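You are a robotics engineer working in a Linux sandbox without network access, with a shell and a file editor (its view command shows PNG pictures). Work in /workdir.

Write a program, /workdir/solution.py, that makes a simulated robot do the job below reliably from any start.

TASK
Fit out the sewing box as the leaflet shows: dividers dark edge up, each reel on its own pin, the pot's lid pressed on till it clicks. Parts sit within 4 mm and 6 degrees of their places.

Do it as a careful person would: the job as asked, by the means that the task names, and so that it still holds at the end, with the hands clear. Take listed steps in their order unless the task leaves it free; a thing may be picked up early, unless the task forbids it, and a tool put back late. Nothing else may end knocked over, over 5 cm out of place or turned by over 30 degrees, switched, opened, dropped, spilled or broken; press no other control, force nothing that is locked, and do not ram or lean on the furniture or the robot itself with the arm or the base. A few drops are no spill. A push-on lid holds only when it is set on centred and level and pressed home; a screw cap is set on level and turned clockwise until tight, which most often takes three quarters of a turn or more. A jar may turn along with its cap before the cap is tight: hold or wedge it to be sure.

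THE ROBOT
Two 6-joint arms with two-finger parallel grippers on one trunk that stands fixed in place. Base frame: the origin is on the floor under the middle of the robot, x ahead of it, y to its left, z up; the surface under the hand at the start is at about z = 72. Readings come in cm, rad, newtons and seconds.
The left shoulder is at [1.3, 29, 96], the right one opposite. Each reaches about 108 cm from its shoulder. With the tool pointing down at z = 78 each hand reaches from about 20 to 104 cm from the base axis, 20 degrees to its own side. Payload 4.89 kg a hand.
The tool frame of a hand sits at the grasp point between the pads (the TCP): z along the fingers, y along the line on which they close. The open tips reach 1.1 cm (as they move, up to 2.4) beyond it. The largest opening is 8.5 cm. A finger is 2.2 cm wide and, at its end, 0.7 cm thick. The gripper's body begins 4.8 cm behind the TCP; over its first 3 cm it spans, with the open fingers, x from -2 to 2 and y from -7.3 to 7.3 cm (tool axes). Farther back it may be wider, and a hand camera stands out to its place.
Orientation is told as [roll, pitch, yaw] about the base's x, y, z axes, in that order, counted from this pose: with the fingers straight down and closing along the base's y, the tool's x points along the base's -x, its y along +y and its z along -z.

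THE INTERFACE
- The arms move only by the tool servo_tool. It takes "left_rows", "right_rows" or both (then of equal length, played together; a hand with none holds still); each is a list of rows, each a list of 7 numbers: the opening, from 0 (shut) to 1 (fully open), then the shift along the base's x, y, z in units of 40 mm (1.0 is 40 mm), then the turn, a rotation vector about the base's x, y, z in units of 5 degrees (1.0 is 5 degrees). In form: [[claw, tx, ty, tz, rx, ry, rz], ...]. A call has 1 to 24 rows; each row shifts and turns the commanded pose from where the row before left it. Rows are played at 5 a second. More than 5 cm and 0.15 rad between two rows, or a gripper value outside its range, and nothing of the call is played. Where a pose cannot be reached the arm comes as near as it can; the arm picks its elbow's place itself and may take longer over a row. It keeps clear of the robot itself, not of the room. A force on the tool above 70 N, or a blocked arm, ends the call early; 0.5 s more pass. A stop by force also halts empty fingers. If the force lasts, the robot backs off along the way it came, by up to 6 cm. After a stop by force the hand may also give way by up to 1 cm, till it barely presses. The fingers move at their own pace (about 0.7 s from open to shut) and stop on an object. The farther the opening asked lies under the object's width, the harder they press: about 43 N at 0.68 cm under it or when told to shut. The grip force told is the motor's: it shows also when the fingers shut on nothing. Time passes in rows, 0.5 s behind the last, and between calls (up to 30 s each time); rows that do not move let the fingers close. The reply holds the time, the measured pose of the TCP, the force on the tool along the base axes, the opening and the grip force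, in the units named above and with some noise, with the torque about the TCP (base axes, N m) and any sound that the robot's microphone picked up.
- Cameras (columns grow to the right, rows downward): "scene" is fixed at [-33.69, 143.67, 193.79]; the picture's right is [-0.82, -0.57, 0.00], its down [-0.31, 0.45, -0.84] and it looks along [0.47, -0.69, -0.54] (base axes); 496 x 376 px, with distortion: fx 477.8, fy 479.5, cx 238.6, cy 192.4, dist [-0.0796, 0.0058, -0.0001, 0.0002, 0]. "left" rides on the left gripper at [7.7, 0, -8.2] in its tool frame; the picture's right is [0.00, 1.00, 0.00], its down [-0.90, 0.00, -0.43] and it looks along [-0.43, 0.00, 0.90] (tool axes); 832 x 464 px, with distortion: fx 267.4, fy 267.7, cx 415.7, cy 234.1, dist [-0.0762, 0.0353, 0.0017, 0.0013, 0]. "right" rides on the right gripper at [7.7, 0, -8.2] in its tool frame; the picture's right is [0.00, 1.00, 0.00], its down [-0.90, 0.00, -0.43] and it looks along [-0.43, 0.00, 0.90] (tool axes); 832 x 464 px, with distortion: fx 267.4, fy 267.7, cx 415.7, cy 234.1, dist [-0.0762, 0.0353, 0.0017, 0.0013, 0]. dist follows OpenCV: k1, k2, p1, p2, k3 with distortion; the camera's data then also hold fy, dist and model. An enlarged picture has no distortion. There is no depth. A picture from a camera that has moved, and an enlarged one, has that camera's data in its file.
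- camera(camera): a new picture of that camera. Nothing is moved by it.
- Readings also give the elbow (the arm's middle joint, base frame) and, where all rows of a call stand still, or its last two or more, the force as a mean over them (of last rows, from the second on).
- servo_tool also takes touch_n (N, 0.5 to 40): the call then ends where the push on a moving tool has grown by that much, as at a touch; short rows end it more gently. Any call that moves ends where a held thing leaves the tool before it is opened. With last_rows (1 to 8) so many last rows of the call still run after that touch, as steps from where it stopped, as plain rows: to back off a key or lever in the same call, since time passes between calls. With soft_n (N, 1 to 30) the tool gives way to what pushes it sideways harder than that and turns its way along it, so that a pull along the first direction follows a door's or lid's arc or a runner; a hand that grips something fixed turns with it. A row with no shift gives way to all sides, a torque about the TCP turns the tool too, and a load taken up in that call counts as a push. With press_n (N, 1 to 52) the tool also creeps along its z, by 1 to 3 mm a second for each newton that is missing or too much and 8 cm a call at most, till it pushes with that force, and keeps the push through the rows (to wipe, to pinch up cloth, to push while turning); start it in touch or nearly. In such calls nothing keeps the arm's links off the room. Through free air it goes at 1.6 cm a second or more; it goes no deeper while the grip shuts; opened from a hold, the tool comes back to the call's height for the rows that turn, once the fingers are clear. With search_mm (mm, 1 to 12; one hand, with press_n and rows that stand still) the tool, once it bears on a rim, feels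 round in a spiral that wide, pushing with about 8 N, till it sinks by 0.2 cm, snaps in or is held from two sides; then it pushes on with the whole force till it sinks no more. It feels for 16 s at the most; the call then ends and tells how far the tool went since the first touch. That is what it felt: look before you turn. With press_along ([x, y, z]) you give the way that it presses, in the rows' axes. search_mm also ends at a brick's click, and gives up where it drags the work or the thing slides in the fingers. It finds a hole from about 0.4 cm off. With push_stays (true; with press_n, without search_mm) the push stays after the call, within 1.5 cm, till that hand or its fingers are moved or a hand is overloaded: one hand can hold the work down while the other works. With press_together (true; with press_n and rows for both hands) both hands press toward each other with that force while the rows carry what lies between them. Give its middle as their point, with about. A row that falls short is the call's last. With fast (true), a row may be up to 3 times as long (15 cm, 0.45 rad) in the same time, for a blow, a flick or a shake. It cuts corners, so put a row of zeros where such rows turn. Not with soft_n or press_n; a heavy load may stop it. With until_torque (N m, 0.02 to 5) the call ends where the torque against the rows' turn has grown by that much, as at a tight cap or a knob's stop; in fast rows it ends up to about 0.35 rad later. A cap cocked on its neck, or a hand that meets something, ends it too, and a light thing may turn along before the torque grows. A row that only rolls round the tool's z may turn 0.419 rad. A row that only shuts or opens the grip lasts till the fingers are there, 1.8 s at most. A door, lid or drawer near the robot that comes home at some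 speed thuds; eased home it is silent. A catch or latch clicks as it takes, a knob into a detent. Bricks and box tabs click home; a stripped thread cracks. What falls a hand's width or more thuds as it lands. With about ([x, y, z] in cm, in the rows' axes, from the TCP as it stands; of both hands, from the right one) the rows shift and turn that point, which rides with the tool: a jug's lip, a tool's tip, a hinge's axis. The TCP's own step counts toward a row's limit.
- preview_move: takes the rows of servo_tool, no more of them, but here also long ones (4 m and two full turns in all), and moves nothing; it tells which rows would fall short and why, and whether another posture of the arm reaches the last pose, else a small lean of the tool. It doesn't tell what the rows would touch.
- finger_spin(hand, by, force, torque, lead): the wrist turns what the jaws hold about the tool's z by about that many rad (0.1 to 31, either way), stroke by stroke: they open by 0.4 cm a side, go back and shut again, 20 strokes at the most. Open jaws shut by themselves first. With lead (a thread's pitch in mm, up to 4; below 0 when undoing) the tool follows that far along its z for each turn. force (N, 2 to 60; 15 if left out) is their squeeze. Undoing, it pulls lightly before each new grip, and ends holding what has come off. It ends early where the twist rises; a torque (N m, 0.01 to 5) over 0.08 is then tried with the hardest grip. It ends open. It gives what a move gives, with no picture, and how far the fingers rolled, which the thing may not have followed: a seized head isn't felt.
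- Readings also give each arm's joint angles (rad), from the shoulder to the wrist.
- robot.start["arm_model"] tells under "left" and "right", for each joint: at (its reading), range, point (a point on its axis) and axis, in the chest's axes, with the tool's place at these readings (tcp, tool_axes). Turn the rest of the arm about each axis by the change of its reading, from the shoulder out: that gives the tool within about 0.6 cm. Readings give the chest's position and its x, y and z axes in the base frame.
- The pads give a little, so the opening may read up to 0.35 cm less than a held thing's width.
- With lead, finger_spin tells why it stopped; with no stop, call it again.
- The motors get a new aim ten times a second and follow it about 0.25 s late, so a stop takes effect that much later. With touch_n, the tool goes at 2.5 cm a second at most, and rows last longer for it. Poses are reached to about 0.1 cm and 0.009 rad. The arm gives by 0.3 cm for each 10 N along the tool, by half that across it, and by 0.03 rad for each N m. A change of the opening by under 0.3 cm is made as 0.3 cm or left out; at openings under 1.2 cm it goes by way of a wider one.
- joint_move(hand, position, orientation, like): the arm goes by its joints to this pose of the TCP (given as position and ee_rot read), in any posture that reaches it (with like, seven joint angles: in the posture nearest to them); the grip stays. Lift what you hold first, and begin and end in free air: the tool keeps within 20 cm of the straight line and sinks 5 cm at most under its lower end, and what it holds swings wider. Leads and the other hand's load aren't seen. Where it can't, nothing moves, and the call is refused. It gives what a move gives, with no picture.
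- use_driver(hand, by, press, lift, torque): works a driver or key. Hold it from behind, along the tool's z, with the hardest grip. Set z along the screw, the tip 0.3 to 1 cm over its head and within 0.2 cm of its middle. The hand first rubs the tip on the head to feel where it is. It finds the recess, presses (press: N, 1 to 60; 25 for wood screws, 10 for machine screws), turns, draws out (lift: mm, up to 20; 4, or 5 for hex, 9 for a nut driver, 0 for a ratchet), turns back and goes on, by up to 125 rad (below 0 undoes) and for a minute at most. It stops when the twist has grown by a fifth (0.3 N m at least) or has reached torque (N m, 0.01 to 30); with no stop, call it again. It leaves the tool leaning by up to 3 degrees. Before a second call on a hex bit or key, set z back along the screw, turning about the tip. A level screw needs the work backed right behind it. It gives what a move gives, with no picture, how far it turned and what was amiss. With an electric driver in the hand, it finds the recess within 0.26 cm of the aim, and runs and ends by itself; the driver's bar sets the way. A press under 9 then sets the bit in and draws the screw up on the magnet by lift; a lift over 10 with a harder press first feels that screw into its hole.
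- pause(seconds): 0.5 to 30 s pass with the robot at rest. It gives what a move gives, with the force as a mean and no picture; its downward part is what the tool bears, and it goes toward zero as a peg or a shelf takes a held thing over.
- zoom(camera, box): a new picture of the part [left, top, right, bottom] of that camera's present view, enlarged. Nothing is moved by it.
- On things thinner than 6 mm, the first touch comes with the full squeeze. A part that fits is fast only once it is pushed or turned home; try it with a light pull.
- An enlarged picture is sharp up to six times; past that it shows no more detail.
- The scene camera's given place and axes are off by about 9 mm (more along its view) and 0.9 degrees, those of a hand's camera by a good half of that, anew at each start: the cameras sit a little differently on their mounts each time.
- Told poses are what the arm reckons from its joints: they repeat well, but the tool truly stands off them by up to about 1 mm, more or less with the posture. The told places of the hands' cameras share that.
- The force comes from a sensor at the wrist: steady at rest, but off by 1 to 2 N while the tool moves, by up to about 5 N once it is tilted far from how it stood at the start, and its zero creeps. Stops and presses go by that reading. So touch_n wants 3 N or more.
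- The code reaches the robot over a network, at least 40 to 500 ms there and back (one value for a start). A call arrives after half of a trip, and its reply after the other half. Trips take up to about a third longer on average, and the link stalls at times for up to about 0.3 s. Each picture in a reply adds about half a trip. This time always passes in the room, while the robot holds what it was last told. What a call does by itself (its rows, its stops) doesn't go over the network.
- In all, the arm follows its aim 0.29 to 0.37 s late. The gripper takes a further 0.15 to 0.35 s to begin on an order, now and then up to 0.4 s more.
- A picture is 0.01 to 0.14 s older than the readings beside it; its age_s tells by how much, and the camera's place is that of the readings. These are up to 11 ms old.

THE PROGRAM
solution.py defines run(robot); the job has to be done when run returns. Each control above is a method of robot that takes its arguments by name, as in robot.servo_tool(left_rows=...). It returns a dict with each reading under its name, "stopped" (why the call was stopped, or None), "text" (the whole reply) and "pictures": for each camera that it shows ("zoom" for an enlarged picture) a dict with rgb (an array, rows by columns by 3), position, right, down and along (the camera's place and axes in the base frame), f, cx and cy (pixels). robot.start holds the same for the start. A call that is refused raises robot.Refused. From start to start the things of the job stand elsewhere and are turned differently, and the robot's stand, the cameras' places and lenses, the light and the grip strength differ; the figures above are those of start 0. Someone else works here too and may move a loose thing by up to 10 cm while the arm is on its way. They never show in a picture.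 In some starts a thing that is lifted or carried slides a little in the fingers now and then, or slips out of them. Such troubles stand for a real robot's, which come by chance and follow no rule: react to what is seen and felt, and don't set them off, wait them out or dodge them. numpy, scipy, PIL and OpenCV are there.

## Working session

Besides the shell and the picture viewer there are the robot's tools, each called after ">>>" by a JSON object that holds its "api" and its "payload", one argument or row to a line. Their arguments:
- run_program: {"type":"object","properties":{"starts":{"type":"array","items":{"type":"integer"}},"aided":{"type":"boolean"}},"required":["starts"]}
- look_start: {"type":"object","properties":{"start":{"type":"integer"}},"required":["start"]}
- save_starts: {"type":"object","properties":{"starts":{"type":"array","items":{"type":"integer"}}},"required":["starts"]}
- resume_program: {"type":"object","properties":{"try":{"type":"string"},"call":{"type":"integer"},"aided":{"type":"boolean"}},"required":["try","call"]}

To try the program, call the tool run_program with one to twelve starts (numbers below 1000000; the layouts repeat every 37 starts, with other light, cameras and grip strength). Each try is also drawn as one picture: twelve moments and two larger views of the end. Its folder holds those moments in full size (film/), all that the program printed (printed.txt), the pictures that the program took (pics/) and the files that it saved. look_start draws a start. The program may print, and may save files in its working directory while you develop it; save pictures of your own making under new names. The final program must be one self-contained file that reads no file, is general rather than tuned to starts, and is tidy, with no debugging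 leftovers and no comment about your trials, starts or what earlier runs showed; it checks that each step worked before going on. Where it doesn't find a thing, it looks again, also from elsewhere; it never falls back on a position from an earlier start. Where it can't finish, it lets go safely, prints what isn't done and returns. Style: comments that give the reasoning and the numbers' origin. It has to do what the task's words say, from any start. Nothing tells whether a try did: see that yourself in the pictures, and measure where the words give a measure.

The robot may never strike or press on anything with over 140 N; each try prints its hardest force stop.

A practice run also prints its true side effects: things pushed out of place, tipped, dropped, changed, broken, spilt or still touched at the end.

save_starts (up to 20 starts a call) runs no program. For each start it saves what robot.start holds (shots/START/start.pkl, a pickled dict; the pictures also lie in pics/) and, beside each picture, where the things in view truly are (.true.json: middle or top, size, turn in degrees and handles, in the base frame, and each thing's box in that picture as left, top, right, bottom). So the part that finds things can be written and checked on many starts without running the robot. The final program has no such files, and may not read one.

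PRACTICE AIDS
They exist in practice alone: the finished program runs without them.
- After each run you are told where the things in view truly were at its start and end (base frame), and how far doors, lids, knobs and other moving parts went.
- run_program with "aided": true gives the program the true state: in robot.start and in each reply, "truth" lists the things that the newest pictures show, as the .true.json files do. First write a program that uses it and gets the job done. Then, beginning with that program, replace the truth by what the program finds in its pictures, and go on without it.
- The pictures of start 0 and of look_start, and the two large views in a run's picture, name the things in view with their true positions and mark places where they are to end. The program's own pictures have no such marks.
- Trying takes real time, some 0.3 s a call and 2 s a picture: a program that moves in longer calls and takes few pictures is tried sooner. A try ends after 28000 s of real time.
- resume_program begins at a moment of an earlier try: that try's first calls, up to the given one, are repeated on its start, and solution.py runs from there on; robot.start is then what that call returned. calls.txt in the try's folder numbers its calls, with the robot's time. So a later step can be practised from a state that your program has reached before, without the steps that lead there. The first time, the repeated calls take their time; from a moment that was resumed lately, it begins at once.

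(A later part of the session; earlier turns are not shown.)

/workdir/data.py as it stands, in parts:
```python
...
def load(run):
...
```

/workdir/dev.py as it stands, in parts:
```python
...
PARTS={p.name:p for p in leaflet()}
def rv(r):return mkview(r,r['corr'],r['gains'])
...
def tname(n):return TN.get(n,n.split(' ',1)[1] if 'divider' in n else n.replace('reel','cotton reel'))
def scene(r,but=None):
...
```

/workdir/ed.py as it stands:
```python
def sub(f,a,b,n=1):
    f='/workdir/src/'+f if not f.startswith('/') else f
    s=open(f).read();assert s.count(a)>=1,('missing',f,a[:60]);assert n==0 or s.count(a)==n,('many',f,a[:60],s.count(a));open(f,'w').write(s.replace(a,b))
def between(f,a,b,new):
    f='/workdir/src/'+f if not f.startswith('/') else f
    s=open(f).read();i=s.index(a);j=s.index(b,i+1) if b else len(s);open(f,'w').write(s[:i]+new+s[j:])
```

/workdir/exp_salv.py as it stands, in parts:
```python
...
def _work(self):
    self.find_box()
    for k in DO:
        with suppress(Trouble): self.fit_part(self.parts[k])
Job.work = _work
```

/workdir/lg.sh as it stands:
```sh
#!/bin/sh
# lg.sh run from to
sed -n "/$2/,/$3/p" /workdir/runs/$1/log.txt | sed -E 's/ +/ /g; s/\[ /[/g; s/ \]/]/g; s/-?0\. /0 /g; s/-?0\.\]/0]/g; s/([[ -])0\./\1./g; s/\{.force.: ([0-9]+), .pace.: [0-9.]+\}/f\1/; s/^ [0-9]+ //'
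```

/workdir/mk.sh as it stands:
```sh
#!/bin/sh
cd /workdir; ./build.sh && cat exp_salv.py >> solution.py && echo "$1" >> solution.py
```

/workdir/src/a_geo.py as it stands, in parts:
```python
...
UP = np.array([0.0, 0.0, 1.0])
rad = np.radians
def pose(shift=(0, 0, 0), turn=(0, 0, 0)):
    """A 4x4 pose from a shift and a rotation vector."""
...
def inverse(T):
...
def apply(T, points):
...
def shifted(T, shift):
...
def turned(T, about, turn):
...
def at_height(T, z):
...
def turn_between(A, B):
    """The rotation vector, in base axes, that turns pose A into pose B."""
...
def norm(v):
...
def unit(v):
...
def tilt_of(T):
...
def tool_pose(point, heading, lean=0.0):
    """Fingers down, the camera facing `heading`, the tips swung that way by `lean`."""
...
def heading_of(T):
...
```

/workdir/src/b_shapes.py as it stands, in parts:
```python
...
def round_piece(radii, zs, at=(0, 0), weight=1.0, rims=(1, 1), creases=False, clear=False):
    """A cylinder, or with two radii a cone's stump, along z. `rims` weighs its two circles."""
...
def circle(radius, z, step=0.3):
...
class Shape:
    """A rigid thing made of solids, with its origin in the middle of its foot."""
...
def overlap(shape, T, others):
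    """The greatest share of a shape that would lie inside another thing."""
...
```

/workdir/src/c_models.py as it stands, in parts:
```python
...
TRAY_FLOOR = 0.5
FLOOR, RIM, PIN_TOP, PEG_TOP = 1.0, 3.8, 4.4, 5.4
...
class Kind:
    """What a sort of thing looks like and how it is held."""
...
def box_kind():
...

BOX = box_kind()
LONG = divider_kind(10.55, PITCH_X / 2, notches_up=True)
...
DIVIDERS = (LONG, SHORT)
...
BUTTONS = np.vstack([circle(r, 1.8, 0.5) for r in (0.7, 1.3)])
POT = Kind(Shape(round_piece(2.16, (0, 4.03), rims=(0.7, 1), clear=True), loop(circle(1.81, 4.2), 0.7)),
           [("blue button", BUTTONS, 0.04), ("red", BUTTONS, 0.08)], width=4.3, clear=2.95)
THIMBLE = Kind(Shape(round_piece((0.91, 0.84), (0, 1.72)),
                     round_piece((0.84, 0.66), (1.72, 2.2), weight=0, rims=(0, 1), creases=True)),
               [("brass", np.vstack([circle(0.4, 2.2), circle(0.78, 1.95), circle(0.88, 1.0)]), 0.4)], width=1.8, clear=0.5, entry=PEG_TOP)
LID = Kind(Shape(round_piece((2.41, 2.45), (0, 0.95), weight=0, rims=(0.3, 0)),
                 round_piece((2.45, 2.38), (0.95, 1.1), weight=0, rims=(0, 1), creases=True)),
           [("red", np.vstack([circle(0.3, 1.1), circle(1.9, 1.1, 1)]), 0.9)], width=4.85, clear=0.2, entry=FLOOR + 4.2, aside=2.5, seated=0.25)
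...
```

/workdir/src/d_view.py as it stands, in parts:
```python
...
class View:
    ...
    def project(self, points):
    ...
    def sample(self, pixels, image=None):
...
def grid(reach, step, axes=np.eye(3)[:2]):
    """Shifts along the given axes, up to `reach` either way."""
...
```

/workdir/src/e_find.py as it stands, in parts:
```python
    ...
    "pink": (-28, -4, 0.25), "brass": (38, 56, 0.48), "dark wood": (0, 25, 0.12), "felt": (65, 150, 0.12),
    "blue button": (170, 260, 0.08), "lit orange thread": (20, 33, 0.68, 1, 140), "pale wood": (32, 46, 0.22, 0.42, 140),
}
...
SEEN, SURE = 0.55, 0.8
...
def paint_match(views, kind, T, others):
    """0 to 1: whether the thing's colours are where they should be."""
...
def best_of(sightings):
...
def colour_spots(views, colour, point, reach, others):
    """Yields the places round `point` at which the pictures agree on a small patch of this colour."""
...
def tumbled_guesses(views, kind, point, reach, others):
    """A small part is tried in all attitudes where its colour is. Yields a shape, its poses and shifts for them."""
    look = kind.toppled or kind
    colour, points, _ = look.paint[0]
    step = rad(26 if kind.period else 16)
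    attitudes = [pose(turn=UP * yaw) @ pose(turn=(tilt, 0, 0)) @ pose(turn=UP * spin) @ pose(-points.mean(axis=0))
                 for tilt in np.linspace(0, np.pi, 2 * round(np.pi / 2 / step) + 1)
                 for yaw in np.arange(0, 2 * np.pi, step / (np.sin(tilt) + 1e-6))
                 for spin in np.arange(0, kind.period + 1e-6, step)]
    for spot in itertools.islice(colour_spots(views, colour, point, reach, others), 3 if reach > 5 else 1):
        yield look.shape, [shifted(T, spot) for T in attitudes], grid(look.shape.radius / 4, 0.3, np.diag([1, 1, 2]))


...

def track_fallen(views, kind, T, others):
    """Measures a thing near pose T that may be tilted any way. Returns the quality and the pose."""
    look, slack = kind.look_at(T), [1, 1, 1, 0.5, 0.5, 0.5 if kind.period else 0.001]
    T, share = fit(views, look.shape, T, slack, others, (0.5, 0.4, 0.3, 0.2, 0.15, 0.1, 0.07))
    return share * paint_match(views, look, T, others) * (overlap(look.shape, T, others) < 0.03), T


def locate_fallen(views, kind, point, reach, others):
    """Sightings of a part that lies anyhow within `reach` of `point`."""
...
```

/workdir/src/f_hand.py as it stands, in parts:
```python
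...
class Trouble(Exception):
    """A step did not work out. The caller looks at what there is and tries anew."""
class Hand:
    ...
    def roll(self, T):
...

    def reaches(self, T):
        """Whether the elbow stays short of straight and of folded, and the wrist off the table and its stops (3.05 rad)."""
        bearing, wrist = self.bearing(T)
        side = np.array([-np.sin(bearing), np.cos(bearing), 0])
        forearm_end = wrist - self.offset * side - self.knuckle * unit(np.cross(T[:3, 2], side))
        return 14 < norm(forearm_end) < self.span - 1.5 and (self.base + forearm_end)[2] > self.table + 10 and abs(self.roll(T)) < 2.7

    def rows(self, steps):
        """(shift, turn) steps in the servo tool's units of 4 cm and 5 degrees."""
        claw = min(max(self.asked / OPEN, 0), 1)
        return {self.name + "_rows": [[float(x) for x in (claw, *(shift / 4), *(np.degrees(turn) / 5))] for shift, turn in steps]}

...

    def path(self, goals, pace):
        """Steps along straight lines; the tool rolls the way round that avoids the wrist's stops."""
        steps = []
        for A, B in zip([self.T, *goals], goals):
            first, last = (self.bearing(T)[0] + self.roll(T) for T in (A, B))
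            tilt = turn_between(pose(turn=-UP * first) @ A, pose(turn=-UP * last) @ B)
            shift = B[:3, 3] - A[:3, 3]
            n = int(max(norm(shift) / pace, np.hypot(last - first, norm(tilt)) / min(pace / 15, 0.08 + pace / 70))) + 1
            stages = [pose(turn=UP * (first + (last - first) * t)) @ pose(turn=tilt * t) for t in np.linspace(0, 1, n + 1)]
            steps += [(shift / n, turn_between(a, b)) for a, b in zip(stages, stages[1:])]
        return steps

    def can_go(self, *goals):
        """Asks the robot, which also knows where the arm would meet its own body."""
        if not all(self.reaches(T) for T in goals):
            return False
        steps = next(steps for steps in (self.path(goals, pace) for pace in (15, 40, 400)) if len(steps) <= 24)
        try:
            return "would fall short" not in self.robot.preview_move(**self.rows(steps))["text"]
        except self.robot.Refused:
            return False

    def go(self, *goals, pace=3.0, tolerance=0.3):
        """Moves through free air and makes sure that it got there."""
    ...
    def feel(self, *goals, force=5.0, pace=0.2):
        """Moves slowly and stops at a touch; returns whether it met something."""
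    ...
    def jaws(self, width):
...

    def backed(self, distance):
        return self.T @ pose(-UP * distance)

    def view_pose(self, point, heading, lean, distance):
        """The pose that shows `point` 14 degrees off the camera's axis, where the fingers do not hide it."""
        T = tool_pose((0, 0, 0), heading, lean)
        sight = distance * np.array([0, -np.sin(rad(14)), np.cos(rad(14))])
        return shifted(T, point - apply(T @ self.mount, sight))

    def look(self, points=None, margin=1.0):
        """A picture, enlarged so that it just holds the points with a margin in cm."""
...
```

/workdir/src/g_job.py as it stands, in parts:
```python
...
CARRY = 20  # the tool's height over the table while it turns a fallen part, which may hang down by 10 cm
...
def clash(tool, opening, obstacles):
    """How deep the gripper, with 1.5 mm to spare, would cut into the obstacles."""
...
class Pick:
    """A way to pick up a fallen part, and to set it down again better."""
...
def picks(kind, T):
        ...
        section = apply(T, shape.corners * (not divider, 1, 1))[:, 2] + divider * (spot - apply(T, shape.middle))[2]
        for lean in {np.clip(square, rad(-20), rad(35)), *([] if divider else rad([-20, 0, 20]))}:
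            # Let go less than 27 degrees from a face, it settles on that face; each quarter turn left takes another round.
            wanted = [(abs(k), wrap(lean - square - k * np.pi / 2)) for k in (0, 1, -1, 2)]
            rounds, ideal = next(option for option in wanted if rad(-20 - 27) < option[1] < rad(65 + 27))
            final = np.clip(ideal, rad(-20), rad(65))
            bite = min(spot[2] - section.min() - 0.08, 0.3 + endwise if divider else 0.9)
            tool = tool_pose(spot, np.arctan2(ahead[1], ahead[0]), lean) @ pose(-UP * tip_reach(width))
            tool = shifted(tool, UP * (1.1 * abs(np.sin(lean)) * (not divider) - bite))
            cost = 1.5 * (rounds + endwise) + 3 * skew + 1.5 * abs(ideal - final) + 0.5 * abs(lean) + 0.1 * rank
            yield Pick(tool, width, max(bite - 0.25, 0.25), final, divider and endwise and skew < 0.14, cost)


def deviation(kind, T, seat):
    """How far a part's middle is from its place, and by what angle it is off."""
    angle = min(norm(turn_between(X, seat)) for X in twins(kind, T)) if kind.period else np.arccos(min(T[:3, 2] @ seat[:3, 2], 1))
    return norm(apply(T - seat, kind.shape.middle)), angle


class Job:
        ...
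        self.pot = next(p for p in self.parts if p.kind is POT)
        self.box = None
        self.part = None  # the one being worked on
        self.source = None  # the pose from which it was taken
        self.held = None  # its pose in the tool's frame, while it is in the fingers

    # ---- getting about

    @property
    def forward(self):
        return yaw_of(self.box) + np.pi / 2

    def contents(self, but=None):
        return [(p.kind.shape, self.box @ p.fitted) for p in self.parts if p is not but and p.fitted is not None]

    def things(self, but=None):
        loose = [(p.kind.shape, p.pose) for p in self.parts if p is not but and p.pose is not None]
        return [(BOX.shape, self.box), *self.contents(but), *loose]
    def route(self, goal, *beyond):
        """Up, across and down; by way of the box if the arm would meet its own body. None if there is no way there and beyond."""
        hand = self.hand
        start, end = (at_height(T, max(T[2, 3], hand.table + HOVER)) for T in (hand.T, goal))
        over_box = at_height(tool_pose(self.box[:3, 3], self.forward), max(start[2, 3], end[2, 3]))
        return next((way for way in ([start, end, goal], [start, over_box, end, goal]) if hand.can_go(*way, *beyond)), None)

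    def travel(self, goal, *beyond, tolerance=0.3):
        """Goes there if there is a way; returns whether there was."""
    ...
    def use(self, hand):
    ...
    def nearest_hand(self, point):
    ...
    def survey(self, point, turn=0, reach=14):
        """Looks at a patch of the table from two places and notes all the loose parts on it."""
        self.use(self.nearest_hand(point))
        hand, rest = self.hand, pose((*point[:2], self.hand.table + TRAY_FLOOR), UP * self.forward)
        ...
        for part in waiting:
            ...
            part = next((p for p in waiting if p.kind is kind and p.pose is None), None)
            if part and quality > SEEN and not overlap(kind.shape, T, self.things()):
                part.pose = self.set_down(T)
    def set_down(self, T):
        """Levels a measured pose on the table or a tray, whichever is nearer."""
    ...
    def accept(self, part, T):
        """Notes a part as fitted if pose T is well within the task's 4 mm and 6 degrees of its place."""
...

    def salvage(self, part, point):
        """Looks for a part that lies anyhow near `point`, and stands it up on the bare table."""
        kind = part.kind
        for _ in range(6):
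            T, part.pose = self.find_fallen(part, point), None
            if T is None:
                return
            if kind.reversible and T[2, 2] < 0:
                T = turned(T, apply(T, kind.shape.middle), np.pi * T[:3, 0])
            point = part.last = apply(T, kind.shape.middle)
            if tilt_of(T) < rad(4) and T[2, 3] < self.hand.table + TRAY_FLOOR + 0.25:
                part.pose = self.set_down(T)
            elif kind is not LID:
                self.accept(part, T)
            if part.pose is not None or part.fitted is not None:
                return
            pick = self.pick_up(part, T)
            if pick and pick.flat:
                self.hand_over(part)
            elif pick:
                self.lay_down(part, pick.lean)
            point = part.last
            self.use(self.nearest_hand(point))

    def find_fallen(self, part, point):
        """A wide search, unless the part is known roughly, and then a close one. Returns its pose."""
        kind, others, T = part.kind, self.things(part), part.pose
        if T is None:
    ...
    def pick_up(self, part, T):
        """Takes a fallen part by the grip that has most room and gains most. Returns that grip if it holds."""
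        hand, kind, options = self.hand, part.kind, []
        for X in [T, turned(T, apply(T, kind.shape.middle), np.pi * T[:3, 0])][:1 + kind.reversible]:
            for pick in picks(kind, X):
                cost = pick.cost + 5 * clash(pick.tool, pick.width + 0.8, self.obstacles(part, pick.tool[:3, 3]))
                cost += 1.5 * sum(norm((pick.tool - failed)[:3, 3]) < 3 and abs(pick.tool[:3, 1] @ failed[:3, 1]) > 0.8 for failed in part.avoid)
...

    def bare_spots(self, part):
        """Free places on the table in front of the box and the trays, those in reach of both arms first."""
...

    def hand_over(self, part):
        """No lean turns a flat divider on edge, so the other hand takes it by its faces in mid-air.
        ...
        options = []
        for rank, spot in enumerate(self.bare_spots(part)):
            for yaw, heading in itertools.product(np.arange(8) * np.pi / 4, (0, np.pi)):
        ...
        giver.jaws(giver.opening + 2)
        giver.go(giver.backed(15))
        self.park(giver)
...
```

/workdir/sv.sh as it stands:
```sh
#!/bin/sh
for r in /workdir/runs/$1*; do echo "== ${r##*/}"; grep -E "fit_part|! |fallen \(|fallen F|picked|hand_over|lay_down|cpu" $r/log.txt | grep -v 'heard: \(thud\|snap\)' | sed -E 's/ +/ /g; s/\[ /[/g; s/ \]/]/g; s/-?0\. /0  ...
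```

View /workdir/pics/a.png

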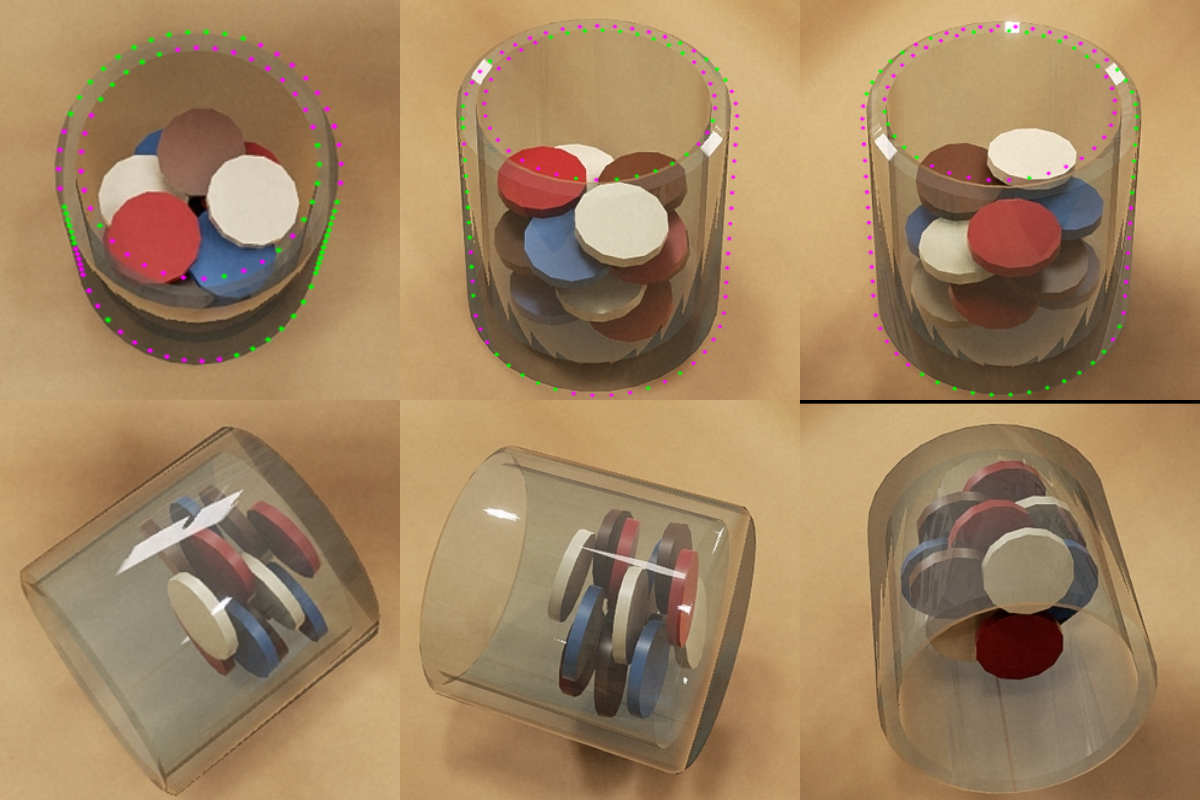

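```bash
cd /workdir && python - <<'E'
from ed import *
between('f_hand.py','    def reaches(self','    def rows(','''    def reaches(self, T, slack=0):
        """Whether the posture is an easy one. In passing it may come nearer to the limits, with a `slack` of 1."""
        bearing, wrist = self.bearing(T)
        side = np.array([-np.sin(bearing), np.cos(bearing), 0])
        forearm_end = wrist - self.offset * side - self.knuckle * unit(np.cross(T[:3, 2], side))
        return (14 - slack < norm(forearm_end) < self.span - 1.5 + slack  # the elbow is neither folded nor straight
                and (self.base + forearm_end)[2] > self.table + 10 - slack  # the wrist, 6 cm in radius, is off the table
                and abs(self.roll(T)) < 2.7 + 0.15 * slack  # its stops are at 3.05 rad
                and -np.sign(self.offset) * side @ T[:3, 2] < np.sin(rad(40 + 8 * slack)))  # open fingers stay off the forearm

''')
between('f_hand.py','    def path(self','        steps = next(steps for','''    def stages(self, goals, pace):
        """Poses along straight lines, `pace` cm apart; the tool rolls the way round that avoids the wrist's stops."""
        for A, B in zip([self.T, *goals], goals):
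            first, last = (self.bearing(T)[0] + self.roll(T) for T in (A, B))
            a, b = (inverse(pose(T[:3, 3], UP * heading)) @ T for T, heading in ((A, first), (B, last)))
            shift, tilt = (B - A)[:3, 3], turn_between(a, b)
            n = int(max(norm(shift) / pace, np.hypot(last - first, norm(tilt)) / min(pace / 15, 0.08 + pace / 70))) + 1
            for t in np.arange(1, n + 1) / n:
                yield pose(A[:3, 3] + t * shift, UP * (first + t * (last - first))) @ pose(turn=t * tilt) @ a

    def path(self, goals, pace):
        poses = [self.T, *self.stages(goals, pace)]
        return [((B - A)[:3, 3], turn_between(A, B)) for A, B in zip(poses, poses[1:])]

    def can_go(self, *goals):
        """Also asks the robot, which knows where the arm would meet its own body."""
        if not (self.reaches(goals[-1]) and all(self.reaches(T, slack=1) for T in self.stages(goals, 5))):
            return False
''')
sub('g_job.py','''        return next((way for way in ([start, end, goal], [start, over_box, end, goal]) if hand.can_go(*way, *beyond)), None)''',
'''        ways = [start, end, goal], [start, over_box, end, goal]
        return next((way for way in ways if hand.can_go(*way, *beyond)), None)''')
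# thimble and pot
between('c_models.py','THIMBLE = Kind(','LID = Kind(','THIMBLE = thimble_kind()\n')
sub('c_models.py','''BOX = box_kind()''','''def thimble_kind():
    shape = Shape(round_piece((0.91, 0.84), (0, 1.72)), round_piece((0.84, 0.66), (1.72, 2.2), weight=0, rims=(0, 1), creases=True))
    toppled = Kind(shape, [("dull brass", np.vstack([circle(0.88, z) for z in (0.4, 1.0, 1.6)]), 0.4)])
    crown = np.vstack([circle(0.4, 2.2), circle(0.78, 1.95), circle(0.88, 1.0)])
    return Kind(shape, [("brass", crown, 0.4)], width=1.8, clear=0.5, entry=PEG_TOP, toppled=toppled)


BOX = box_kind()''')
sub('c_models.py','''    @property
    def height(self):''','''    def flipped(self, T):
        return turned(T, apply(T, self.shape.middle), np.pi * T[:3, 0])

    @property
    def height(self):''')
sub('e_find.py','''"blue button": (170, 260, 0.08), ''','''"blue button": (170, 260, 0.08), "dull brass": (28, 52, 0.63),
    ''')
sub('e_find.py','''    return share * paint_match(views, look, T, others) * (overlap''','''    if kind is POT:
        T = max(T, POT.flipped(T), key=lambda X: motley(views, apply(X, BUTTONS * (0.7, 0.7, 0.3))))
    return share * paint_match(views, look, T, others) * (overlap''')
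sub('e_find.py','''def track_fallen(''','''def motley(views, points):
    """How much the colours at the points differ. That tells the clear pot's bottom, where the buttons stay, from its top."""
    return sum(view.sample(view.project(points)[None])[0].std(axis=0).sum() for view in views)


def track_fallen(''')
sub('g_job.py','T = turned(T, apply(T, kind.shape.middle), np.pi * T[:3, 0])','T = kind.flipped(T)')
sub('g_job.py','[T, turned(T, apply(T, kind.shape.middle), np.pi * T[:3, 0])]','[T, kind.flipped(T)]')
sub('g_job.py','''            if part and quality > SEEN and not overlap(kind.shape, T, self.things()):''',
'''            if part and quality > SEEN and not overlap(kind.shape, T, self.things()) and paint_match(views, kind, T, self.things()) > 0.4:''')
between('g_job.py','    def salvage(','    def find_fallen(','''    def salvage(self, part, point):
        """Looks for a part that lies anyhow near `point`, or stands hemmed in, and stands it on the bare table."""
        kind = part.kind
        for _ in range(10):
            T, part.pose = self.find_fallen(part, point), None
            if T is None:
                return
            if kind.reversible and T[2, 2] < 0:
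                T = kind.flipped(T)
            part.last = apply(T, kind.shape.middle)
            hemmed_in = sum(norm((failed - T)[:2, 3]) < 3 for failed in part.avoid) > 1
            if tilt_of(T) < rad(4) and T[2, 3] < self.hand.table + TRAY_FLOOR + 0.3 and not hemmed_in:
                part.pose = self.set_down(T)
            elif kind is not LID:
                self.accept(part, T)
            if part.pose is not None or part.fitted is not None:
                return
            pick = self.pick_up(part, T)
            if pick and pick.flat:
                self.hand_over(part)
            elif pick:
                self.lay_down(part, pick.lean)
            point = part.last
            self.use(self.nearest_hand(point))
        raise Trouble("it could not be stood up")

''')
between('g_job.py','''            tool = shifted(tool, UP * (1.1 * abs(np.sin(lean))''','def deviation(','''            tool = shifted(tool, UP * (1.1 * abs(np.sin(lean)) * (not divider) - bite))
            cost = 1.5 * (rounds + endwise) + 3 * skew + 1.5 * abs(ideal - final) + 0.5 * abs(lean) + 0.1 * rank
            for aside in (0,) if divider else (0, -0.6, 0.6):
                yield Pick(shifted(tool, aside * ahead), width, max(bite - 0.25, 0.25), final, divider and endwise and skew < 0.14, cost + abs(aside))


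''')
sub('g_job.py','cost = pick.cost + 5 * clash(','cost = pick.cost + 8 * clash(')
between('g_job.py','    def bare_spots(','    def hand_over(','''    def bare_spots(self, part, near):
        """Free places on the table in front of the box and the trays."""
        spots = apply(self.box, [(x, y, 0) for y in (-18, -21) for x in (0, -12, 12, -24, 24)])
        room = part.kind.shape.radius + 5
        free = [spot for spot in spots if all(norm(T[:3, 3] - spot) > room for _, T in self.things(part))]
        return sorted(free, key=lambda spot: norm((spot - near)[:2]))

    def lay_down(self, part, lean):
        """Sets the held part on a bare spot, with the gripper's body away from the box."""
        hand, kind = self.hand, part.kind
        turns = (90, -90) if kind in DIVIDERS else (0, 30, -30, 60, -60, 85, -85)
        for spot, turn in itertools.product(self.bare_spots(part, (self.box + hand.T)[:3, 3] / 2), turns):
            tool = tool_pose(spot, self.forward + rad(turn), lean)
            if kind in DIVIDERS and (tool @ self.held)[2, 2] < -0.7:
                tool = tool @ pose(turn=(0.5, 0, 0))  # upside down, it is made to tip onto its face
            corners = apply(tool @ self.held, kind.shape.corners)
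            tool = shifted(tool, spot - (*corners[:, :2].mean(axis=0), corners[:, 2].min()))
            if hand.reaches(tool) and self.travel(at_height(tool, hand.table + CARRY), tool, *self.retreat(tool)):
                return self.release_at(part, tool)
        raise Trouble("there is no bare spot to set it on")

    def retreat(self, tool):
        """The fingers draw back along themselves, and then rise and come upright."""
        back = tool @ pose(-UP * 4)
        return back, shifted(back, UP * 12), tool_pose(back[:3, 3] + UP * 12, heading_of(tool))

    def release_at(self, part, tool):
        """Lowers the held part till it bears on the table, and lets it go gently."""
        hand = self.hand
        hand.go(at_height(tool, hand.table + CARRY), shifted(tool, UP * 5), pace=2)
        if not (hand.feel(shifted(tool, UP * 1.0), pace=0.4) or hand.feel(shifted(tool, -UP * 1.5), force=4, pace=0.12)):
            raise Trouble("there is no table under it")
        part.pose, self.held = hand.T @ self.held, None
        part.last = apply(part.pose, part.kind.shape.middle)
        hand.go(shifted(hand.T, UP * 0.1))
        hand.jaws(hand.opening + 0.5)
        hand.jaws(hand.opening + 1.5)
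        hand.go(*self.retreat(hand.T), pace=1.5, tolerance=3)

''')
sub('g_job.py','enumerate(self.bare_spots(part)):','enumerate(self.bare_spots(part, (giver.base + taker.base) / 2 + (45, 0, 0))):')
sub('g_job.py','giver.go(giver.backed(15))','giver.go(giver.T @ pose(-UP * 15))')
between('f_hand.py','    def backed(','    def view_pose(','')
E
cat > p2.py <<'E'
from dev import *
for run,name,sets in (('020_start1','button pot',(90,93,96,99,108,111)),('020_start2','button pot',(96,)),('020_start18','button pot',(84,90)),('019_start18','button pot',(83,)),('020_start1','thimble',(152,127,133))):
    R=load('runs/'+run)
    for i in sets:
        rs=R[i:i+3];vs=[rv(r) for r in rs];t=[t for t in rs[0]['truth'] if t['name']==tname(name)][0];k=PARTS[name].kind
        oth=scene(rs[0],name);c=np.array(t['centre'])
        q,T=best_of(locate_fallen(vs,k,c+(1,1,0),16 if i in(152,127) else 5,oth))
        print(run,i,'%.2f'%q,apply(T,k.shape.middle)-c,'tilt %.0f'%np.degrees(tilt_of(T)),t['tilt'],T[:3,2].round(1),[round(float(motley(vs,apply(X,BUTTONS*(.7,.7,.3))))) for X in (T,k.flipped(T))])
E
python p2.py
```

```text
020_start1 90 0.42 [-0.023  0.427 -0.755] tilt 43 90 [-0.5  0.5  0.7] [200, 198]
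020_start1 93 1.00 [-0.096  0.045 -0.025] tilt 0 0 [-0. -0.  1.] [438, 394]
020_start1 96 0.75 [-0.119  0.063  0.008] tilt 88 90 [-0.5  0.9  0. ] [292, 140]
020_start1 99 0.84 [-0.092 -0.024 -0.034] tilt 180 0 [ 0. -0. -1.] [439, 333]
020_start1 108 0.73 [-0.103  0.062 -0.026] tilt 88 90 [-0.6  0.8  0. ] [298, 147]
020_start1 111 0.97 [-0.055  0.028 -0.008] tilt 0 0 [-0. -0.  1.] [524, 437]
020_start2 96 0.70 [-0.076  0.115 -0.015] tilt 87 90 [-0.7  0.7  0. ] [301, 210]
020_start18 84 0.97 [-0.006  0.036 -0.018] tilt 180 0 [-0. -0. -1.] [435, 406]
020_start18 90 0.99 [ 0.001 -0.017  0.009] tilt 180 0 [ 0. -0. -1.] [452, 418]
019_start18 83 1.00 [ 0.003 -0.043 -0.05 ] tilt 0 0 [ 0. -0.  1.] [510, 483]
020_start1 152 0.75 [-0.033  0.232 -0.043] tilt 109 90 [ 0.2  0.9 -0.3] [360, 282]
020_start1 127 0.76 [-0.039  0.042 -0.044] tilt 91 90 [ 0.4  0.9 -0. ] [385, 407]
020_start1 133 0.67 [-0.128 -0.116 -0.05 ] tilt 78 90 [-0.5 -0.9  0.2] [432, 384]
```

```bash
cd /workdir && python - <<'E'
from ed import *
sub('e_find.py','''        T = max(T, POT.flipped(T), key=lambda X: motley(views, apply(X, BUTTONS * (0.7, 0.7, 0.3))))
''','''        T = bottom_down(views, T)
''')
between('e_find.py','def motley(','def track_fallen','''def bottom_down(views, T):
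    """The clear pot's outline is the same both ways. The buttons stay at its bottom, so that end is motley and tends downward."""
    def likelihood(X):
        points = apply(X, BUTTONS * (0.7, 0.7, 0.3))
        return (1 + 0.4 * X[2, 2]) * sum(view.sample(view.project(points)[None])[0].std(axis=0).sum() for view in views)

    return max(T, POT.flipped(T), key=likelihood)


''')
sub('e_find.py','''        yield look.shape, [shifted(T, spot) for T in attitudes], grid(look.shape.radius / 4, 0.3, np.diag([1, 1, 2]))''',
'''        yield look.shape, [shifted(T, spot) for T in attitudes], grid(off_centre, 0.3, np.diag([1, 1, 2]))''')
sub('e_find.py','''    for spot in itertools.islice(colour_spots(''','''    off_centre = (1.3, 1.3, 0.7) if kind is POT else look.shape.radius / 4
    for spot in itertools.islice(colour_spots(''')
E
sed -i 's/,\[round(float(motley.*\])$/)/' p2.py; time python p2.py; ./mk.sh "DROP = DO = (4,7,8,10,11,12,13)"; sed -i 's/        with suppress(Trouble): self.fit_part(self.parts\[k\])/        with suppress(Trouble): (k != 13 or self.pot.fitted is not None) and self.fit_part(self.parts[k])/' exp_salv.py;  ./mk.sh "DROP = DO = (4,7,8,10,11,12,13)"
```

```text
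020_start1 90 0.56 [-0.112  0.133  0.001] tilt 91 90 [ 0.4 -0.9 -0. ]
020_start1 93 1.00 [-0.096  0.045 -0.025] tilt 0 0 [-0. -0.  1.]
020_start1 96 0.75 [-0.119  0.063  0.008] tilt 88 90 [-0.5  0.9  0. ]
020_start1 99 0.80 [-0.094 -0.025 -0.034] tilt 0 0 [-0.  0.  1.]
020_start1 108 0.74 [ 0.001 -0.084 -0.035] tilt 88 90 [-0.6  0.8  0. ]
020_start1 111 0.97 [-0.055  0.028 -0.008] tilt 0 0 [-0. -0.  1.]
020_start2 96 0.71 [ 0.089 -0.023 -0.061] tilt 89 90 [-0.7  0.7  0. ]
020_start18 84 0.97 [-0.004  0.041 -0.018] tilt 0 0 [0. 0. 1.]
020_start18 90 1.00 [-0.003 -0.014  0.011] tilt 0 0 [-0.  0.  1.]
019_start18 83 1.00 [ 0.003 -0.043 -0.05 ] tilt 0 0 [ 0. -0.  1.]
020_start1 152 0.75 [-0.033  0.232 -0.043] tilt 109 90 [ 0.2  0.9 -0.3]
020_start1 127 0.76 [-0.039  0.042 -0.044] tilt 91 90 [ 0.4  0.9 -0. ]
020_start1 133 0.67 [-0.128 -0.116 -0.05 ] tilt 78 90 [-0.5 -0.9  0.2]
1827 solution.py
1827 solution.py
real	0m35.276s
user	0m35.297s
sys	0m0.152s
```

>>> {"api": "run_program", "payload": {
  "starts": [1,2,30],
  "aided": true
}}

```text
start 1: the program ran to its end; ended at 1400 s after 753 calls; force stops 0; side effects: none; picture: runs/022_start1/film.png
truly, at the start (base frame, cm): sewing box middle [72.0, -10.5, 74.7], turned -90.0 degrees; long divider middle [72.4, 16.3, 73.9], turned -88.0 degrees; short divider middle [68.0, 16.1, 73.9], turned -88.0 degrees; long divider middle [81.2, 16.6, 73.9], turned -88.0 degrees; short divider middle [76.8, 16.4, 73.9], turned -88.0 degrees; red cotton reel middle [81.0, -40.5, 74.7], turned -90.0 degrees; orange cotton reel middle [74.5, -28.7, 74.7], turned -90.0 degrees; yellow cotton reel middle [81.0, -46.3, 74.7], turned -90.0 degrees; green cotton reel middle [81.0, -28.7, 74.7], turned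 -90.0 degrees; blue cotton reel middle [74.5, -34.5, 74.7], turned -90.0 degrees; purple cotton reel middle [81.0, -34.5, 74.7], turned -90.0 degrees; pincushion block middle [67.6, -30.5, 75.3], turned -90.0 degrees; button pot middle [67.6, -39.5, 74.6], turned -90.0 degrees; brass thimble middle [67.4, -46.3, 73.6], turned -90.0 degrees; button pot lid middle [74.3, -43.7, 73.1], turned -90.0 degrees; notions tray middle [74.0, -37.5, 72.8], turned -90.0 degrees
truly, at the end (base frame, cm): sewing box middle [72.0, -10.5, 74.7], turned -90.0 degrees; long divider middle [72.4, 16.3, 73.9], turned -88.0 degrees; short divider middle [68.0, 16.1, 73.9], turned -88.0 degrees; long divider middle [81.2, 16.6, 73.9], turned -88.0 degrees; short divider middle [76.8, 16.4, 73.9], turned -88.0 degrees; red cotton reel middle [77.5, -3.6, 75.2], turned -139.0 degrees; orange cotton reel middle [74.1, -28.6, 74.7], turned -89.0 degrees; yellow cotton reel middle [81.0, -46.3, 74.7], turned -90.0 degrees; green cotton reel middle [72.0, -3.5, 75.2], turned -153.0 degrees; blue cotton reel middle [72.1, -10.5, 75.2], turned -92.0 degrees; purple cotton reel middle [81.1, -34.4, 74.7], turned -91.0 degrees; pincushion block middle [66.6, -3.5, 75.8], turned -90.0 degrees; button pot middle [66.6, -10.5, 75.1], turned 28.0 degrees; brass thimble middle [66.6, -17.6, 76.5], turned -89.0 degrees; button pot lid middle [66.6, -10.5, 76.9], turned -84.0 degrees
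red reel: DROPPED
green reel: DROPPED
green reel: it is no longer where it was
blue reel: DROPPED
pincushion: DROPPED
button pot: DROPPED
thimble: DROPPED
lid: DROPPED
Not fitted: back long divider, front long divider, left short divider, right short divider, orange reel, yellow reel, purple reel.

start 2: the program ran to its end; ended at 1933 s after 928 calls; force stops 0; side effects: none; picture: runs/022_start2/film.png
truly, at the start (base frame, cm): sewing box middle [43.7, 51.9, 74.7], turned -45.0 degrees; long divider middle [25.0, 69.5, 73.9], turned -45.0 degrees; short divider middle [21.8, 66.4, 73.9], turned -45.0 degrees; long divider middle [31.2, 75.7, 73.9], turned -45.0 degrees; short divider middle [28.1, 72.6, 73.9], turned -45.0 degrees; red cotton reel middle [71.8, 35.7, 74.7], turned -45.0 degrees; orange cotton reel middle [58.8, 39.5, 74.7], turned -45.0 degrees; yellow cotton reel middle [75.9, 31.6, 74.7], turned -45.0 degrees; green cotton reel middle [63.4, 44.1, 74.7], turned -45.0 degrees; blue cotton reel middle [62.9, 35.4, 74.7], turned -45.0 degrees; purple cotton reel middle [67.5, 40.0, 74.7], turned -45.0 degrees; pincushion block middle [55.2, 33.3, 75.3], turned -45.0 degrees; button pot middle [61.6, 26.9, 74.6], turned -45.0 degrees; brass thimble middle [66.3, 22.0, 73.6], turned -45.0 degrees; button pot lid middle [69.3, 28.7, 73.1], turned -45.0 degrees; divider tray middle [26.5, 71.1, 72.8], turned -45.0 degrees
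truly, at the end (base frame, cm): sewing box middle [43.7, 51.9, 74.7], turned -45.0 degrees; long divider middle [25.0, 69.5, 73.9], turned -45.0 degrees; short divider middle [21.8, 66.4, 73.9], turned -45.0 degrees; long divider middle [31.2, 75.7, 73.9], turned -45.0 degrees; short divider middle [28.1, 72.6, 73.9], turned -45.0 degrees; red cotton reel middle [42.7, 60.7, 75.2], turned 129.0 degrees; orange cotton reel middle [58.8, 39.5, 74.7], turned -45.0 degrees; yellow cotton reel middle [75.9, 31.6, 74.7], turned -45.0 degrees; green cotton reel middle [38.8, 56.9, 75.2], turned 176.0 degrees; blue cotton reel middle [54.2, 43.3, 74.2], turned -53.0 degrees; purple cotton reel middle [69.9, 40.4, 74.7], turned -26.0 degrees; pincushion block middle [34.9, 53.1, 75.8], turned 134.0 degrees; button pot middle [39.9, 48.1, 75.1], turned 122.0 degrees; brass thimble middle [44.8, 43.1, 76.5], turned -23.0 degrees; button pot lid middle [39.9, 48.1, 76.9], turned -7.0 degrees; muddy handkerchief middle [62.2, -34.3, 76.1], its own corners [[65.0, -20.2, 76.1], [48.5, -31.0, 76.1], [59.3, -47.6, 76.1], [75.8, -36.8, 76.1]], 100% lying open
red reel: DROPPED
green reel: DROPPED
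blue reel: DROPPED
blue reel: it is no longer where it was
blue reel: it is no longer where it was
blue reel: it is no longer where it was
blue reel: it is no longer where it was
blue reel: it is no longer where it was
pincushion: DROPPED
button pot: DROPPED
thimble: DROPPED
lid: the fingers met something on their way down
lid: DROPPED
lid: it does not go into its place
Not fitted: back long divider, front long divider, left short divider, right short divider, orange reel, yellow reel, blue reel, purple reel.

start 30: the program ran to its end; ended at 3925 s after 1848 calls; force stops 0; side effects: none; picture: runs/022_start30/film.png
truly, at the start (base frame, cm): sewing box middle [67.4, -9.9, 74.7], turned -88.0 degrees; long divider middle [66.8, 16.5, 73.9], turned -90.0 degrees; short divider middle [62.4, 16.5, 73.9], turned -90.0 degrees; long divider middle [75.6, 16.5, 73.9], turned -90.0 degrees; short divider middle [71.2, 16.5, 73.9], turned -90.0 degrees; red cotton reel middle [76.0, -40.5, 74.7], turned -90.0 degrees; orange cotton reel middle [69.5, -28.7, 74.7], turned -90.0 degrees; yellow cotton reel middle [76.0, -46.3, 74.7], turned -90.0 degrees; green cotton reel middle [76.0, -28.7, 74.7], turned -90.0 degrees; blue cotton reel middle [69.5, -34.5, 74.7], turned -90.0 degrees; purple cotton reel middle [76.0, -34.5, 74.7], turned -90.0 degrees; pincushion block middle [62.6, -30.5, 75.3], turned -90.0 degrees; button pot middle [62.6, -39.5, 74.6], turned -90.0 degrees; brass thimble middle [62.4, -46.3, 73.6], turned -90.0 degrees; button pot lid middle [69.3, -43.7, 73.1], turned -90.0 degrees; notions tray middle [69.0, -37.5, 72.8], turned -90.0 degrees
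truly, at the end (base frame, cm): sewing box middle [67.4, -9.9, 74.7], turned -88.0 degrees; long divider middle [66.8, 16.5, 73.9], turned -90.0 degrees; short divider middle [62.4, 16.5, 73.9], turned -90.0 degrees; long divider middle [75.6, 16.5, 73.9], turned -90.0 degrees; short divider middle [71.2, 16.5, 73.9], turned -90.0 degrees; red cotton reel middle [72.6, -2.7, 75.2], turned -101.0 degrees; orange cotton reel middle [69.5, -28.7, 74.7], turned -90.0 degrees; yellow cotton reel middle [76.0, -46.3, 74.7], turned -90.0 degrees; green cotton reel middle [67.2, -2.9, 75.2], turned -94.0 degrees; blue cotton reel middle [66.0, -22.8, 73.4], turned -87.0 degrees; purple cotton reel middle [76.0, -34.5, 74.7], turned -90.0 degrees; pincushion block middle [61.8, -3.1, 75.8], turned -88.0 degrees; button pot middle [46.8, -40.8, 74.2], turned -32.0 degrees; brass thimble middle [62.3, -17.1, 76.5], turned -100.0 degrees; button pot lid middle [69.3, -43.7, 73.1], turned -90.0 degrees; notions tray middle [69.0, -37.5, 72.8], turned -90.0 degrees
red reel: DROPPED
green reel: DROPPED
blue reel: DROPPED
blue reel: it could not be stood up
blue reel: it could not be stood up
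blue reel: it could not be stood up
blue reel: it could not be stood up
blue reel: it could not be stood up
pincushion: DROPPED
button pot: DROPPED
button pot: it slipped out of the fingers
button pot: it slipped out of the fingers
button pot: it is not in sight
button pot: it is not in sight
button pot: it is not in sight
thimble: DROPPED
Not fitted: back long divider, front long divider, left short divider, right short divider, orange reel, yellow reel, blue reel, purple reel, button pot, lid.
```

```bash
cd /workdir && ./sv.sh 022_start1 110| grep -v "lay_down" | cut -c1-100; ./lg.sh 022_start2 'fit_part blue' 'fit_part pin' | grep "locate blue\|fit part\|track part\|fallen (\|recheck\|TROU\|picked" | sed -n '4,20p' | cut -c1-120;  ./lg.sh 022_start30 'fit_part blue' 'TROUB' | grep "feel\|fallen (\|picked" | sed -n '2,16p' | cut -c1-120; ./lg.sh 022_start30 'fit_part butt' 'in sight' | grep "feel\|fallen (\|picked\|jaws\|TROU\|locate butt" | sed -n '3,40p' | cut -c1-120
```

```text
== 022_start1
c22 fit_part red reel
c73 fallen [26.47 8.43 .57][.1 -.1 90.] tilt 0 true tilt 0 err [-.06 .08 -.]
c92 fit_part green reel
c134 fallen [21.75 5.56 2.04][89.8 0 -88.2] tilt 90 true tilt 90 err [-.01 .05 -.]
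c138 picked None
c147 fallen [17.35 5.37 2.06][90.2 0 91.9] tilt 90 true tilt 90 err [-.06 .05 -.]
c152 picked None
c161 fallen [21.74 5.55 2.04][-90 0 92.2] tilt 90 true tilt 90 err [-.04 .06 -.01]
c166 picked None
c175 fallen [21.75 5.53 2.02][-89.9 0 92.] tilt 90 true tilt 90 err [-.05 .05 -.03]
c181 picked None
c190 fallen [21.75 5.5 2.03][-89.9 0 91.9] tilt 90 true tilt 90 err [-.08 .05 -.02]
c194 picked None
c203 fallen [21.74 5.48 2.02][-89.8 0 91.9] tilt 90 true tilt 90 err [-.1 .06 .08]
c209 picked None
c218 fallen [21.75 5.47 2.01][-89.8 0 91.6] tilt 90 true tilt 90 err [-.1 .05 .07]
c225 picked [77.35 -31.61 75.44][180 0 91.6] w 2.91 lean 65 flat False cost 1.26
c245 fallen [12.87 -18.49 .06][0 .4 -84.5] tilt 0 true tilt 0 err [-.1 .04 .01]
c248 ! TROUBLE it is no longer where it was
c270 fallen [14.26 -27.25 .02][.2 -.3 90.] tilt 0 true tilt 0 err [-.12 .08 -.01]
c291 fit_part blue reel
c329 fallen [18.26 1.9 4.93][-.1 -.1 151.8] tilt 0 true tilt 0 err [-.08 .05 -.01]
c337 picked [73.82 -28.75 81.53][180 0 -178.2] w 2.92 lean -0 flat False cost .00
c355 fallen [11.95 -18.02 .05][-.2 -.1 150.2] tilt 0 true tilt 0 err [-.1 .07 .01]
c374 fit_part pincushion
c413 fallen False
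c428 fallen False
c443 fallen False
c458 fallen False
c482 fallen [17.4 -15.6 3.19][92.2 -.3 72.5] tilt 92 true tilt 90 err [0 .07 -.06]
c490 picked [55.17 -31.59 76.53][180 -20 72.5] w 4.63 lean 65 flat False cost .38
c510 fallen [11.78 -18.01 .06][0 .3 -120.] tilt 0 true tilt 0 err [-.08 .05 .01]
c531 fit_part button pot
c571 fallen [28.92 -3.52 2.65][-88.9 0 -65.7] tilt 89 true tilt 90 err [-.06 -.09 -.03]
c580 picked [69.94 -42.83 76.25][180 -20 114.3] w 4.31 lean 65 flat False cost .28
c600 fallen [12.07 -18.14 .18][.1 0 60.3] tilt 0 true tilt 0 err [-.05 .07 .16]
c620 fit_part thimble
c649 fallen [23.12 -4.93 .47][-.1 0 90.] tilt 0 true tilt 0 err [-.11 .01 -.04]
c669 fit_part lid
c699 fallen [28.38 1.8 .54][.1 .6 90.] tilt 1 true tilt 0 err [-.07 .06 -.03]
c753 cpu 267.72896509599997
c203 track part .93 [.02 -.01 .07][0 0 0]
c217 locate blue reel .90[54.2 43.3 72.] .71[54.1 43.2 72.4]
c226 fit part .83 [.02 .04 .05][.1 -.3 0]
c226 fallen ('[13.53 1.45 .07][.1 -.3 90]', 'tilt 0 true tilt 0 err [0 .03 .02]')
c229 look 55 recheck
c229 track part .86 [-.01 .01 .09][0 0 0]
c232 look 56 recheck
c232 track part .41 [-.01 -.04 .07][0 0 0]
c232 ! TROUBLE it is no longer where it was
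c243 locate blue reel .89[54.2 43.3 72.] .72[54.1 43.2 72.4]
c252 fit part .85 [0 .02 .04][0 -.2 0]
c252 fallen ('[13.52 1.4 .07][0 -.2 90]', 'tilt 0 true tilt 0 err [-.01 .02 .02]')
c255 look 63 recheck
c255 track part .78 [-.02 .03 .08][0 0 0]
c258 look 64 recheck
c258 track part .42 [-.01 -.03 .07][0 0 0]
c258 ! TROUBLE it is no longer where it was
c217 fallen ('[12.78 .11 1.54][90.2 0 .9]', 'tilt 90 true tilt 90 err [-.02 .11 .03]')
c223 feel True {'pace': .4} F[-.1 .4 .4] M[-.03 .01 .03] op 5.24 z 4.84
c224 picked None
c233 fallen ('[12.89 -4.27 1.45][89.7 0 -179.1]', 'tilt 90 true tilt 90 err [.01 .07 .05]')
c239 feel True {'pace': .4} F[-.8 -.9 1.2] M[.12 -.1 0] op 5.24 z 4.85
c240 picked None
c249 fallen ('[12.88 -4.26 1.48][89.8 0 -179.1]', 'tilt 90 true tilt 90 err [.02 .08 .08]')
c254 feel True {'pace': .4} F[.2 .5 1.1] M[-.04 .03 .01] op 5.24 z 4.84
c255 picked None
c264 fallen ('[12.88 -4.24 1.49][90 0 -179.]', 'tilt 90 true tilt 90 err [.03 .09 .08]')
c269 feel True {'pace': .4} F[-.7 -.1 1.3] M[.03 -.07 .01] op 5.24 z 4.84
c270 picked None
c279 fallen ('[12.81 .15 1.49][90.3 0 .8]', 'tilt 90 true tilt 90 err [.02 .09 .07]')
c284 feel True {'pace': .4} F[.1 -1.7 1.3] M[.17 .01 -.06] op 3.72 z 6.31
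c285 picked None
c1090 jaws (5.46,) F[-1. -.4 .2] M[.06 -.12 -.01] op 5.52 z 13.30
c1133 locate button pot .48[65.9 -21.4 76.1]
c1148 locate button pot .52[89.3 -24. 72.] .48[89.1 -24. 72.5] .48[89.1 -24. 72.5]
c1157 locate button pot .42[63.6 -23.6 75.3] .37[63.8 -22.8 74.1]
c1196 locate button pot .70[64.4 -42.8 74.8] .64[64.4 -42.6 74.8] .50[64.5 -43.2 75.6] .47[64.5 -42.7 75.]
c1205 locate button pot .64[64.3 -42.5 74.6] .49[65.8 -46.7 74.8] .49[65.6 -44.1 72.5] .41[65. -42.8 72.6]
c1205 fallen ('[32.57 -4.26 2.59][-87.8 -.1 -73.1]', 'tilt 88 true tilt 90 err [.03 .21 -.01]')
c1210 feel True {'pace': .4} F[-.2 .1 1.8] M[.01 .02 -.01] op 5.12 z 6.75
c1211 picked None
c1220 locate button pot .62[64.3 -42.5 74.5] .53[65.6 -43.9 72.2] .53[65.7 -46.7 74.8] .41[64.5 -42.8 74.5]
c1220 fallen ('[32.58 -4.28 2.52][-86. -.2 -73.8]', 'tilt 86 true tilt 90 err [-.01 .19 .09]')
c1224 feel True {'pace': .4} F[-1.2 -.7 2.4] M[.14 -.12 -.01] op 5.32 z 6.71
c1225 picked None
c1234 locate button pot .58[64.4 -42.7 74.5] .56[64.4 -42.5 74.6] .47[65.7 -43.9 72.1] .43[65.2 -42.9 72.4]
c1234 fallen ('[32.77 -4.2 2.53][86.9 .1 106.2]', 'tilt 87 true tilt 90 err [.06 0 .06]')
c1240 feel False {'pace': .4} F[-.5 -2.8 -.8] M[.37 -.06 -.18] op 5.12 z 5.14
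c1241 feel False f4 F[-1. -1.9 -.6] M[.28 -.11 -.2] op 5.12 z 4.27
c1242 jaws (np.float64(3.714738348561221),) F[-1.4 -2.8 2.5] M[.25 -.06 -.18] op 4.24 z 4.31
c1244 ! TROUBLE it slipped out of the fingers
c1245 jaws (4.32,) F[-.6 -1.4 -1.2] M[.25 -.05 -.17] op 4.35 z 10.84
c1264 locate button pot .73[64.5 -44.2 74.7] .55[64.4 -44.8 74.8] .55[64.5 -44.7 74.8] .52[66.7 -47.3 73.]
c1273 locate button pot .69[64.5 -44.2 74.7] .69[64.6 -44.3 74.6] .47[66.7 -46.7 72.4] .44[64. -47. 73.]
c1273 fallen ('[34.46 -4. 2.68][-90 0 -65.9]', 'tilt 90 true tilt 90 err [.07 -.07 -.05]')
c1276 feel False {'pace': .4} F[-.2 -1.3 -.3] M[.2 -.02 -.07] op 5.08 z 4.92
c1277 feel False f4 F[-.2 -1.1 -.6] M[.18 .01 -.06] op 5.08 z 4.21
c1278 jaws (np.float64(3.714738348561221),) F[-.6 -1.6 -.6] M[.25 -.04 -.1] op 4.28 z 4.23
c1280 picked ('[66.31 -47.78 76.21][180 -20 116.1]', 'w 4.31 lean 65 flat False cost .31')
c1285 feel False {'pace': .4} F[-2.4 -2.2 -1.7] M[.21 -.25 -.28] op 4.24 [-12.72 -24.18 .22][-4.7 .1 -29.9]
c1286 feel True f4 F[-2.9 -3.4 -1.2] M[.19 -.25 -.29] op 4.24 [-12.77 -24.32 -.73][-5.3 .3 -30]
c1288 jaws (4.74,) F[-2.6 -2.7 -1.4] M[.25 -.28 -.3] op 4.76 z 4.37
c1289 jaws (6.26,) F[-2.7 -2.6 -1.4] M[.24 -.27 -.3] op 6.24 z 4.36
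c1300 locate button pot .94[50.4 -34.5 72.] .94[50.4 -34.5 72.] .94[50.4 -34.5 72.] .93[50.4 -34.5 72.]
c1300 fallen ('[24.03 -17.84 .04][-.1 .1 -148.5]', 'tilt 0 true tilt 0 err [.02 .14 .02]')
c1305 feel False f5 F[-1.1 -.2 .4] M[.02 -.12 .01] op 5.52 z 5.17
c1307 jaws (3.6999999999999997,) F[-.8 -.5 .2] M[.06 -.08 0] op 4.28 z 5.17
c1309 ! TROUBLE it slipped out of the fingers
c1310 jaws (4.23,) F[-1.2 -.4 .2] M[.03 -.16 -.01] op 4.20 z 13.13
c1344 locate button pot .46[65.8 -21.4 76.2] .43[63.7 -23.6 75.2] .39[65.8 -25.4 75.1] .36[63.8 -22.8 74.1]
```

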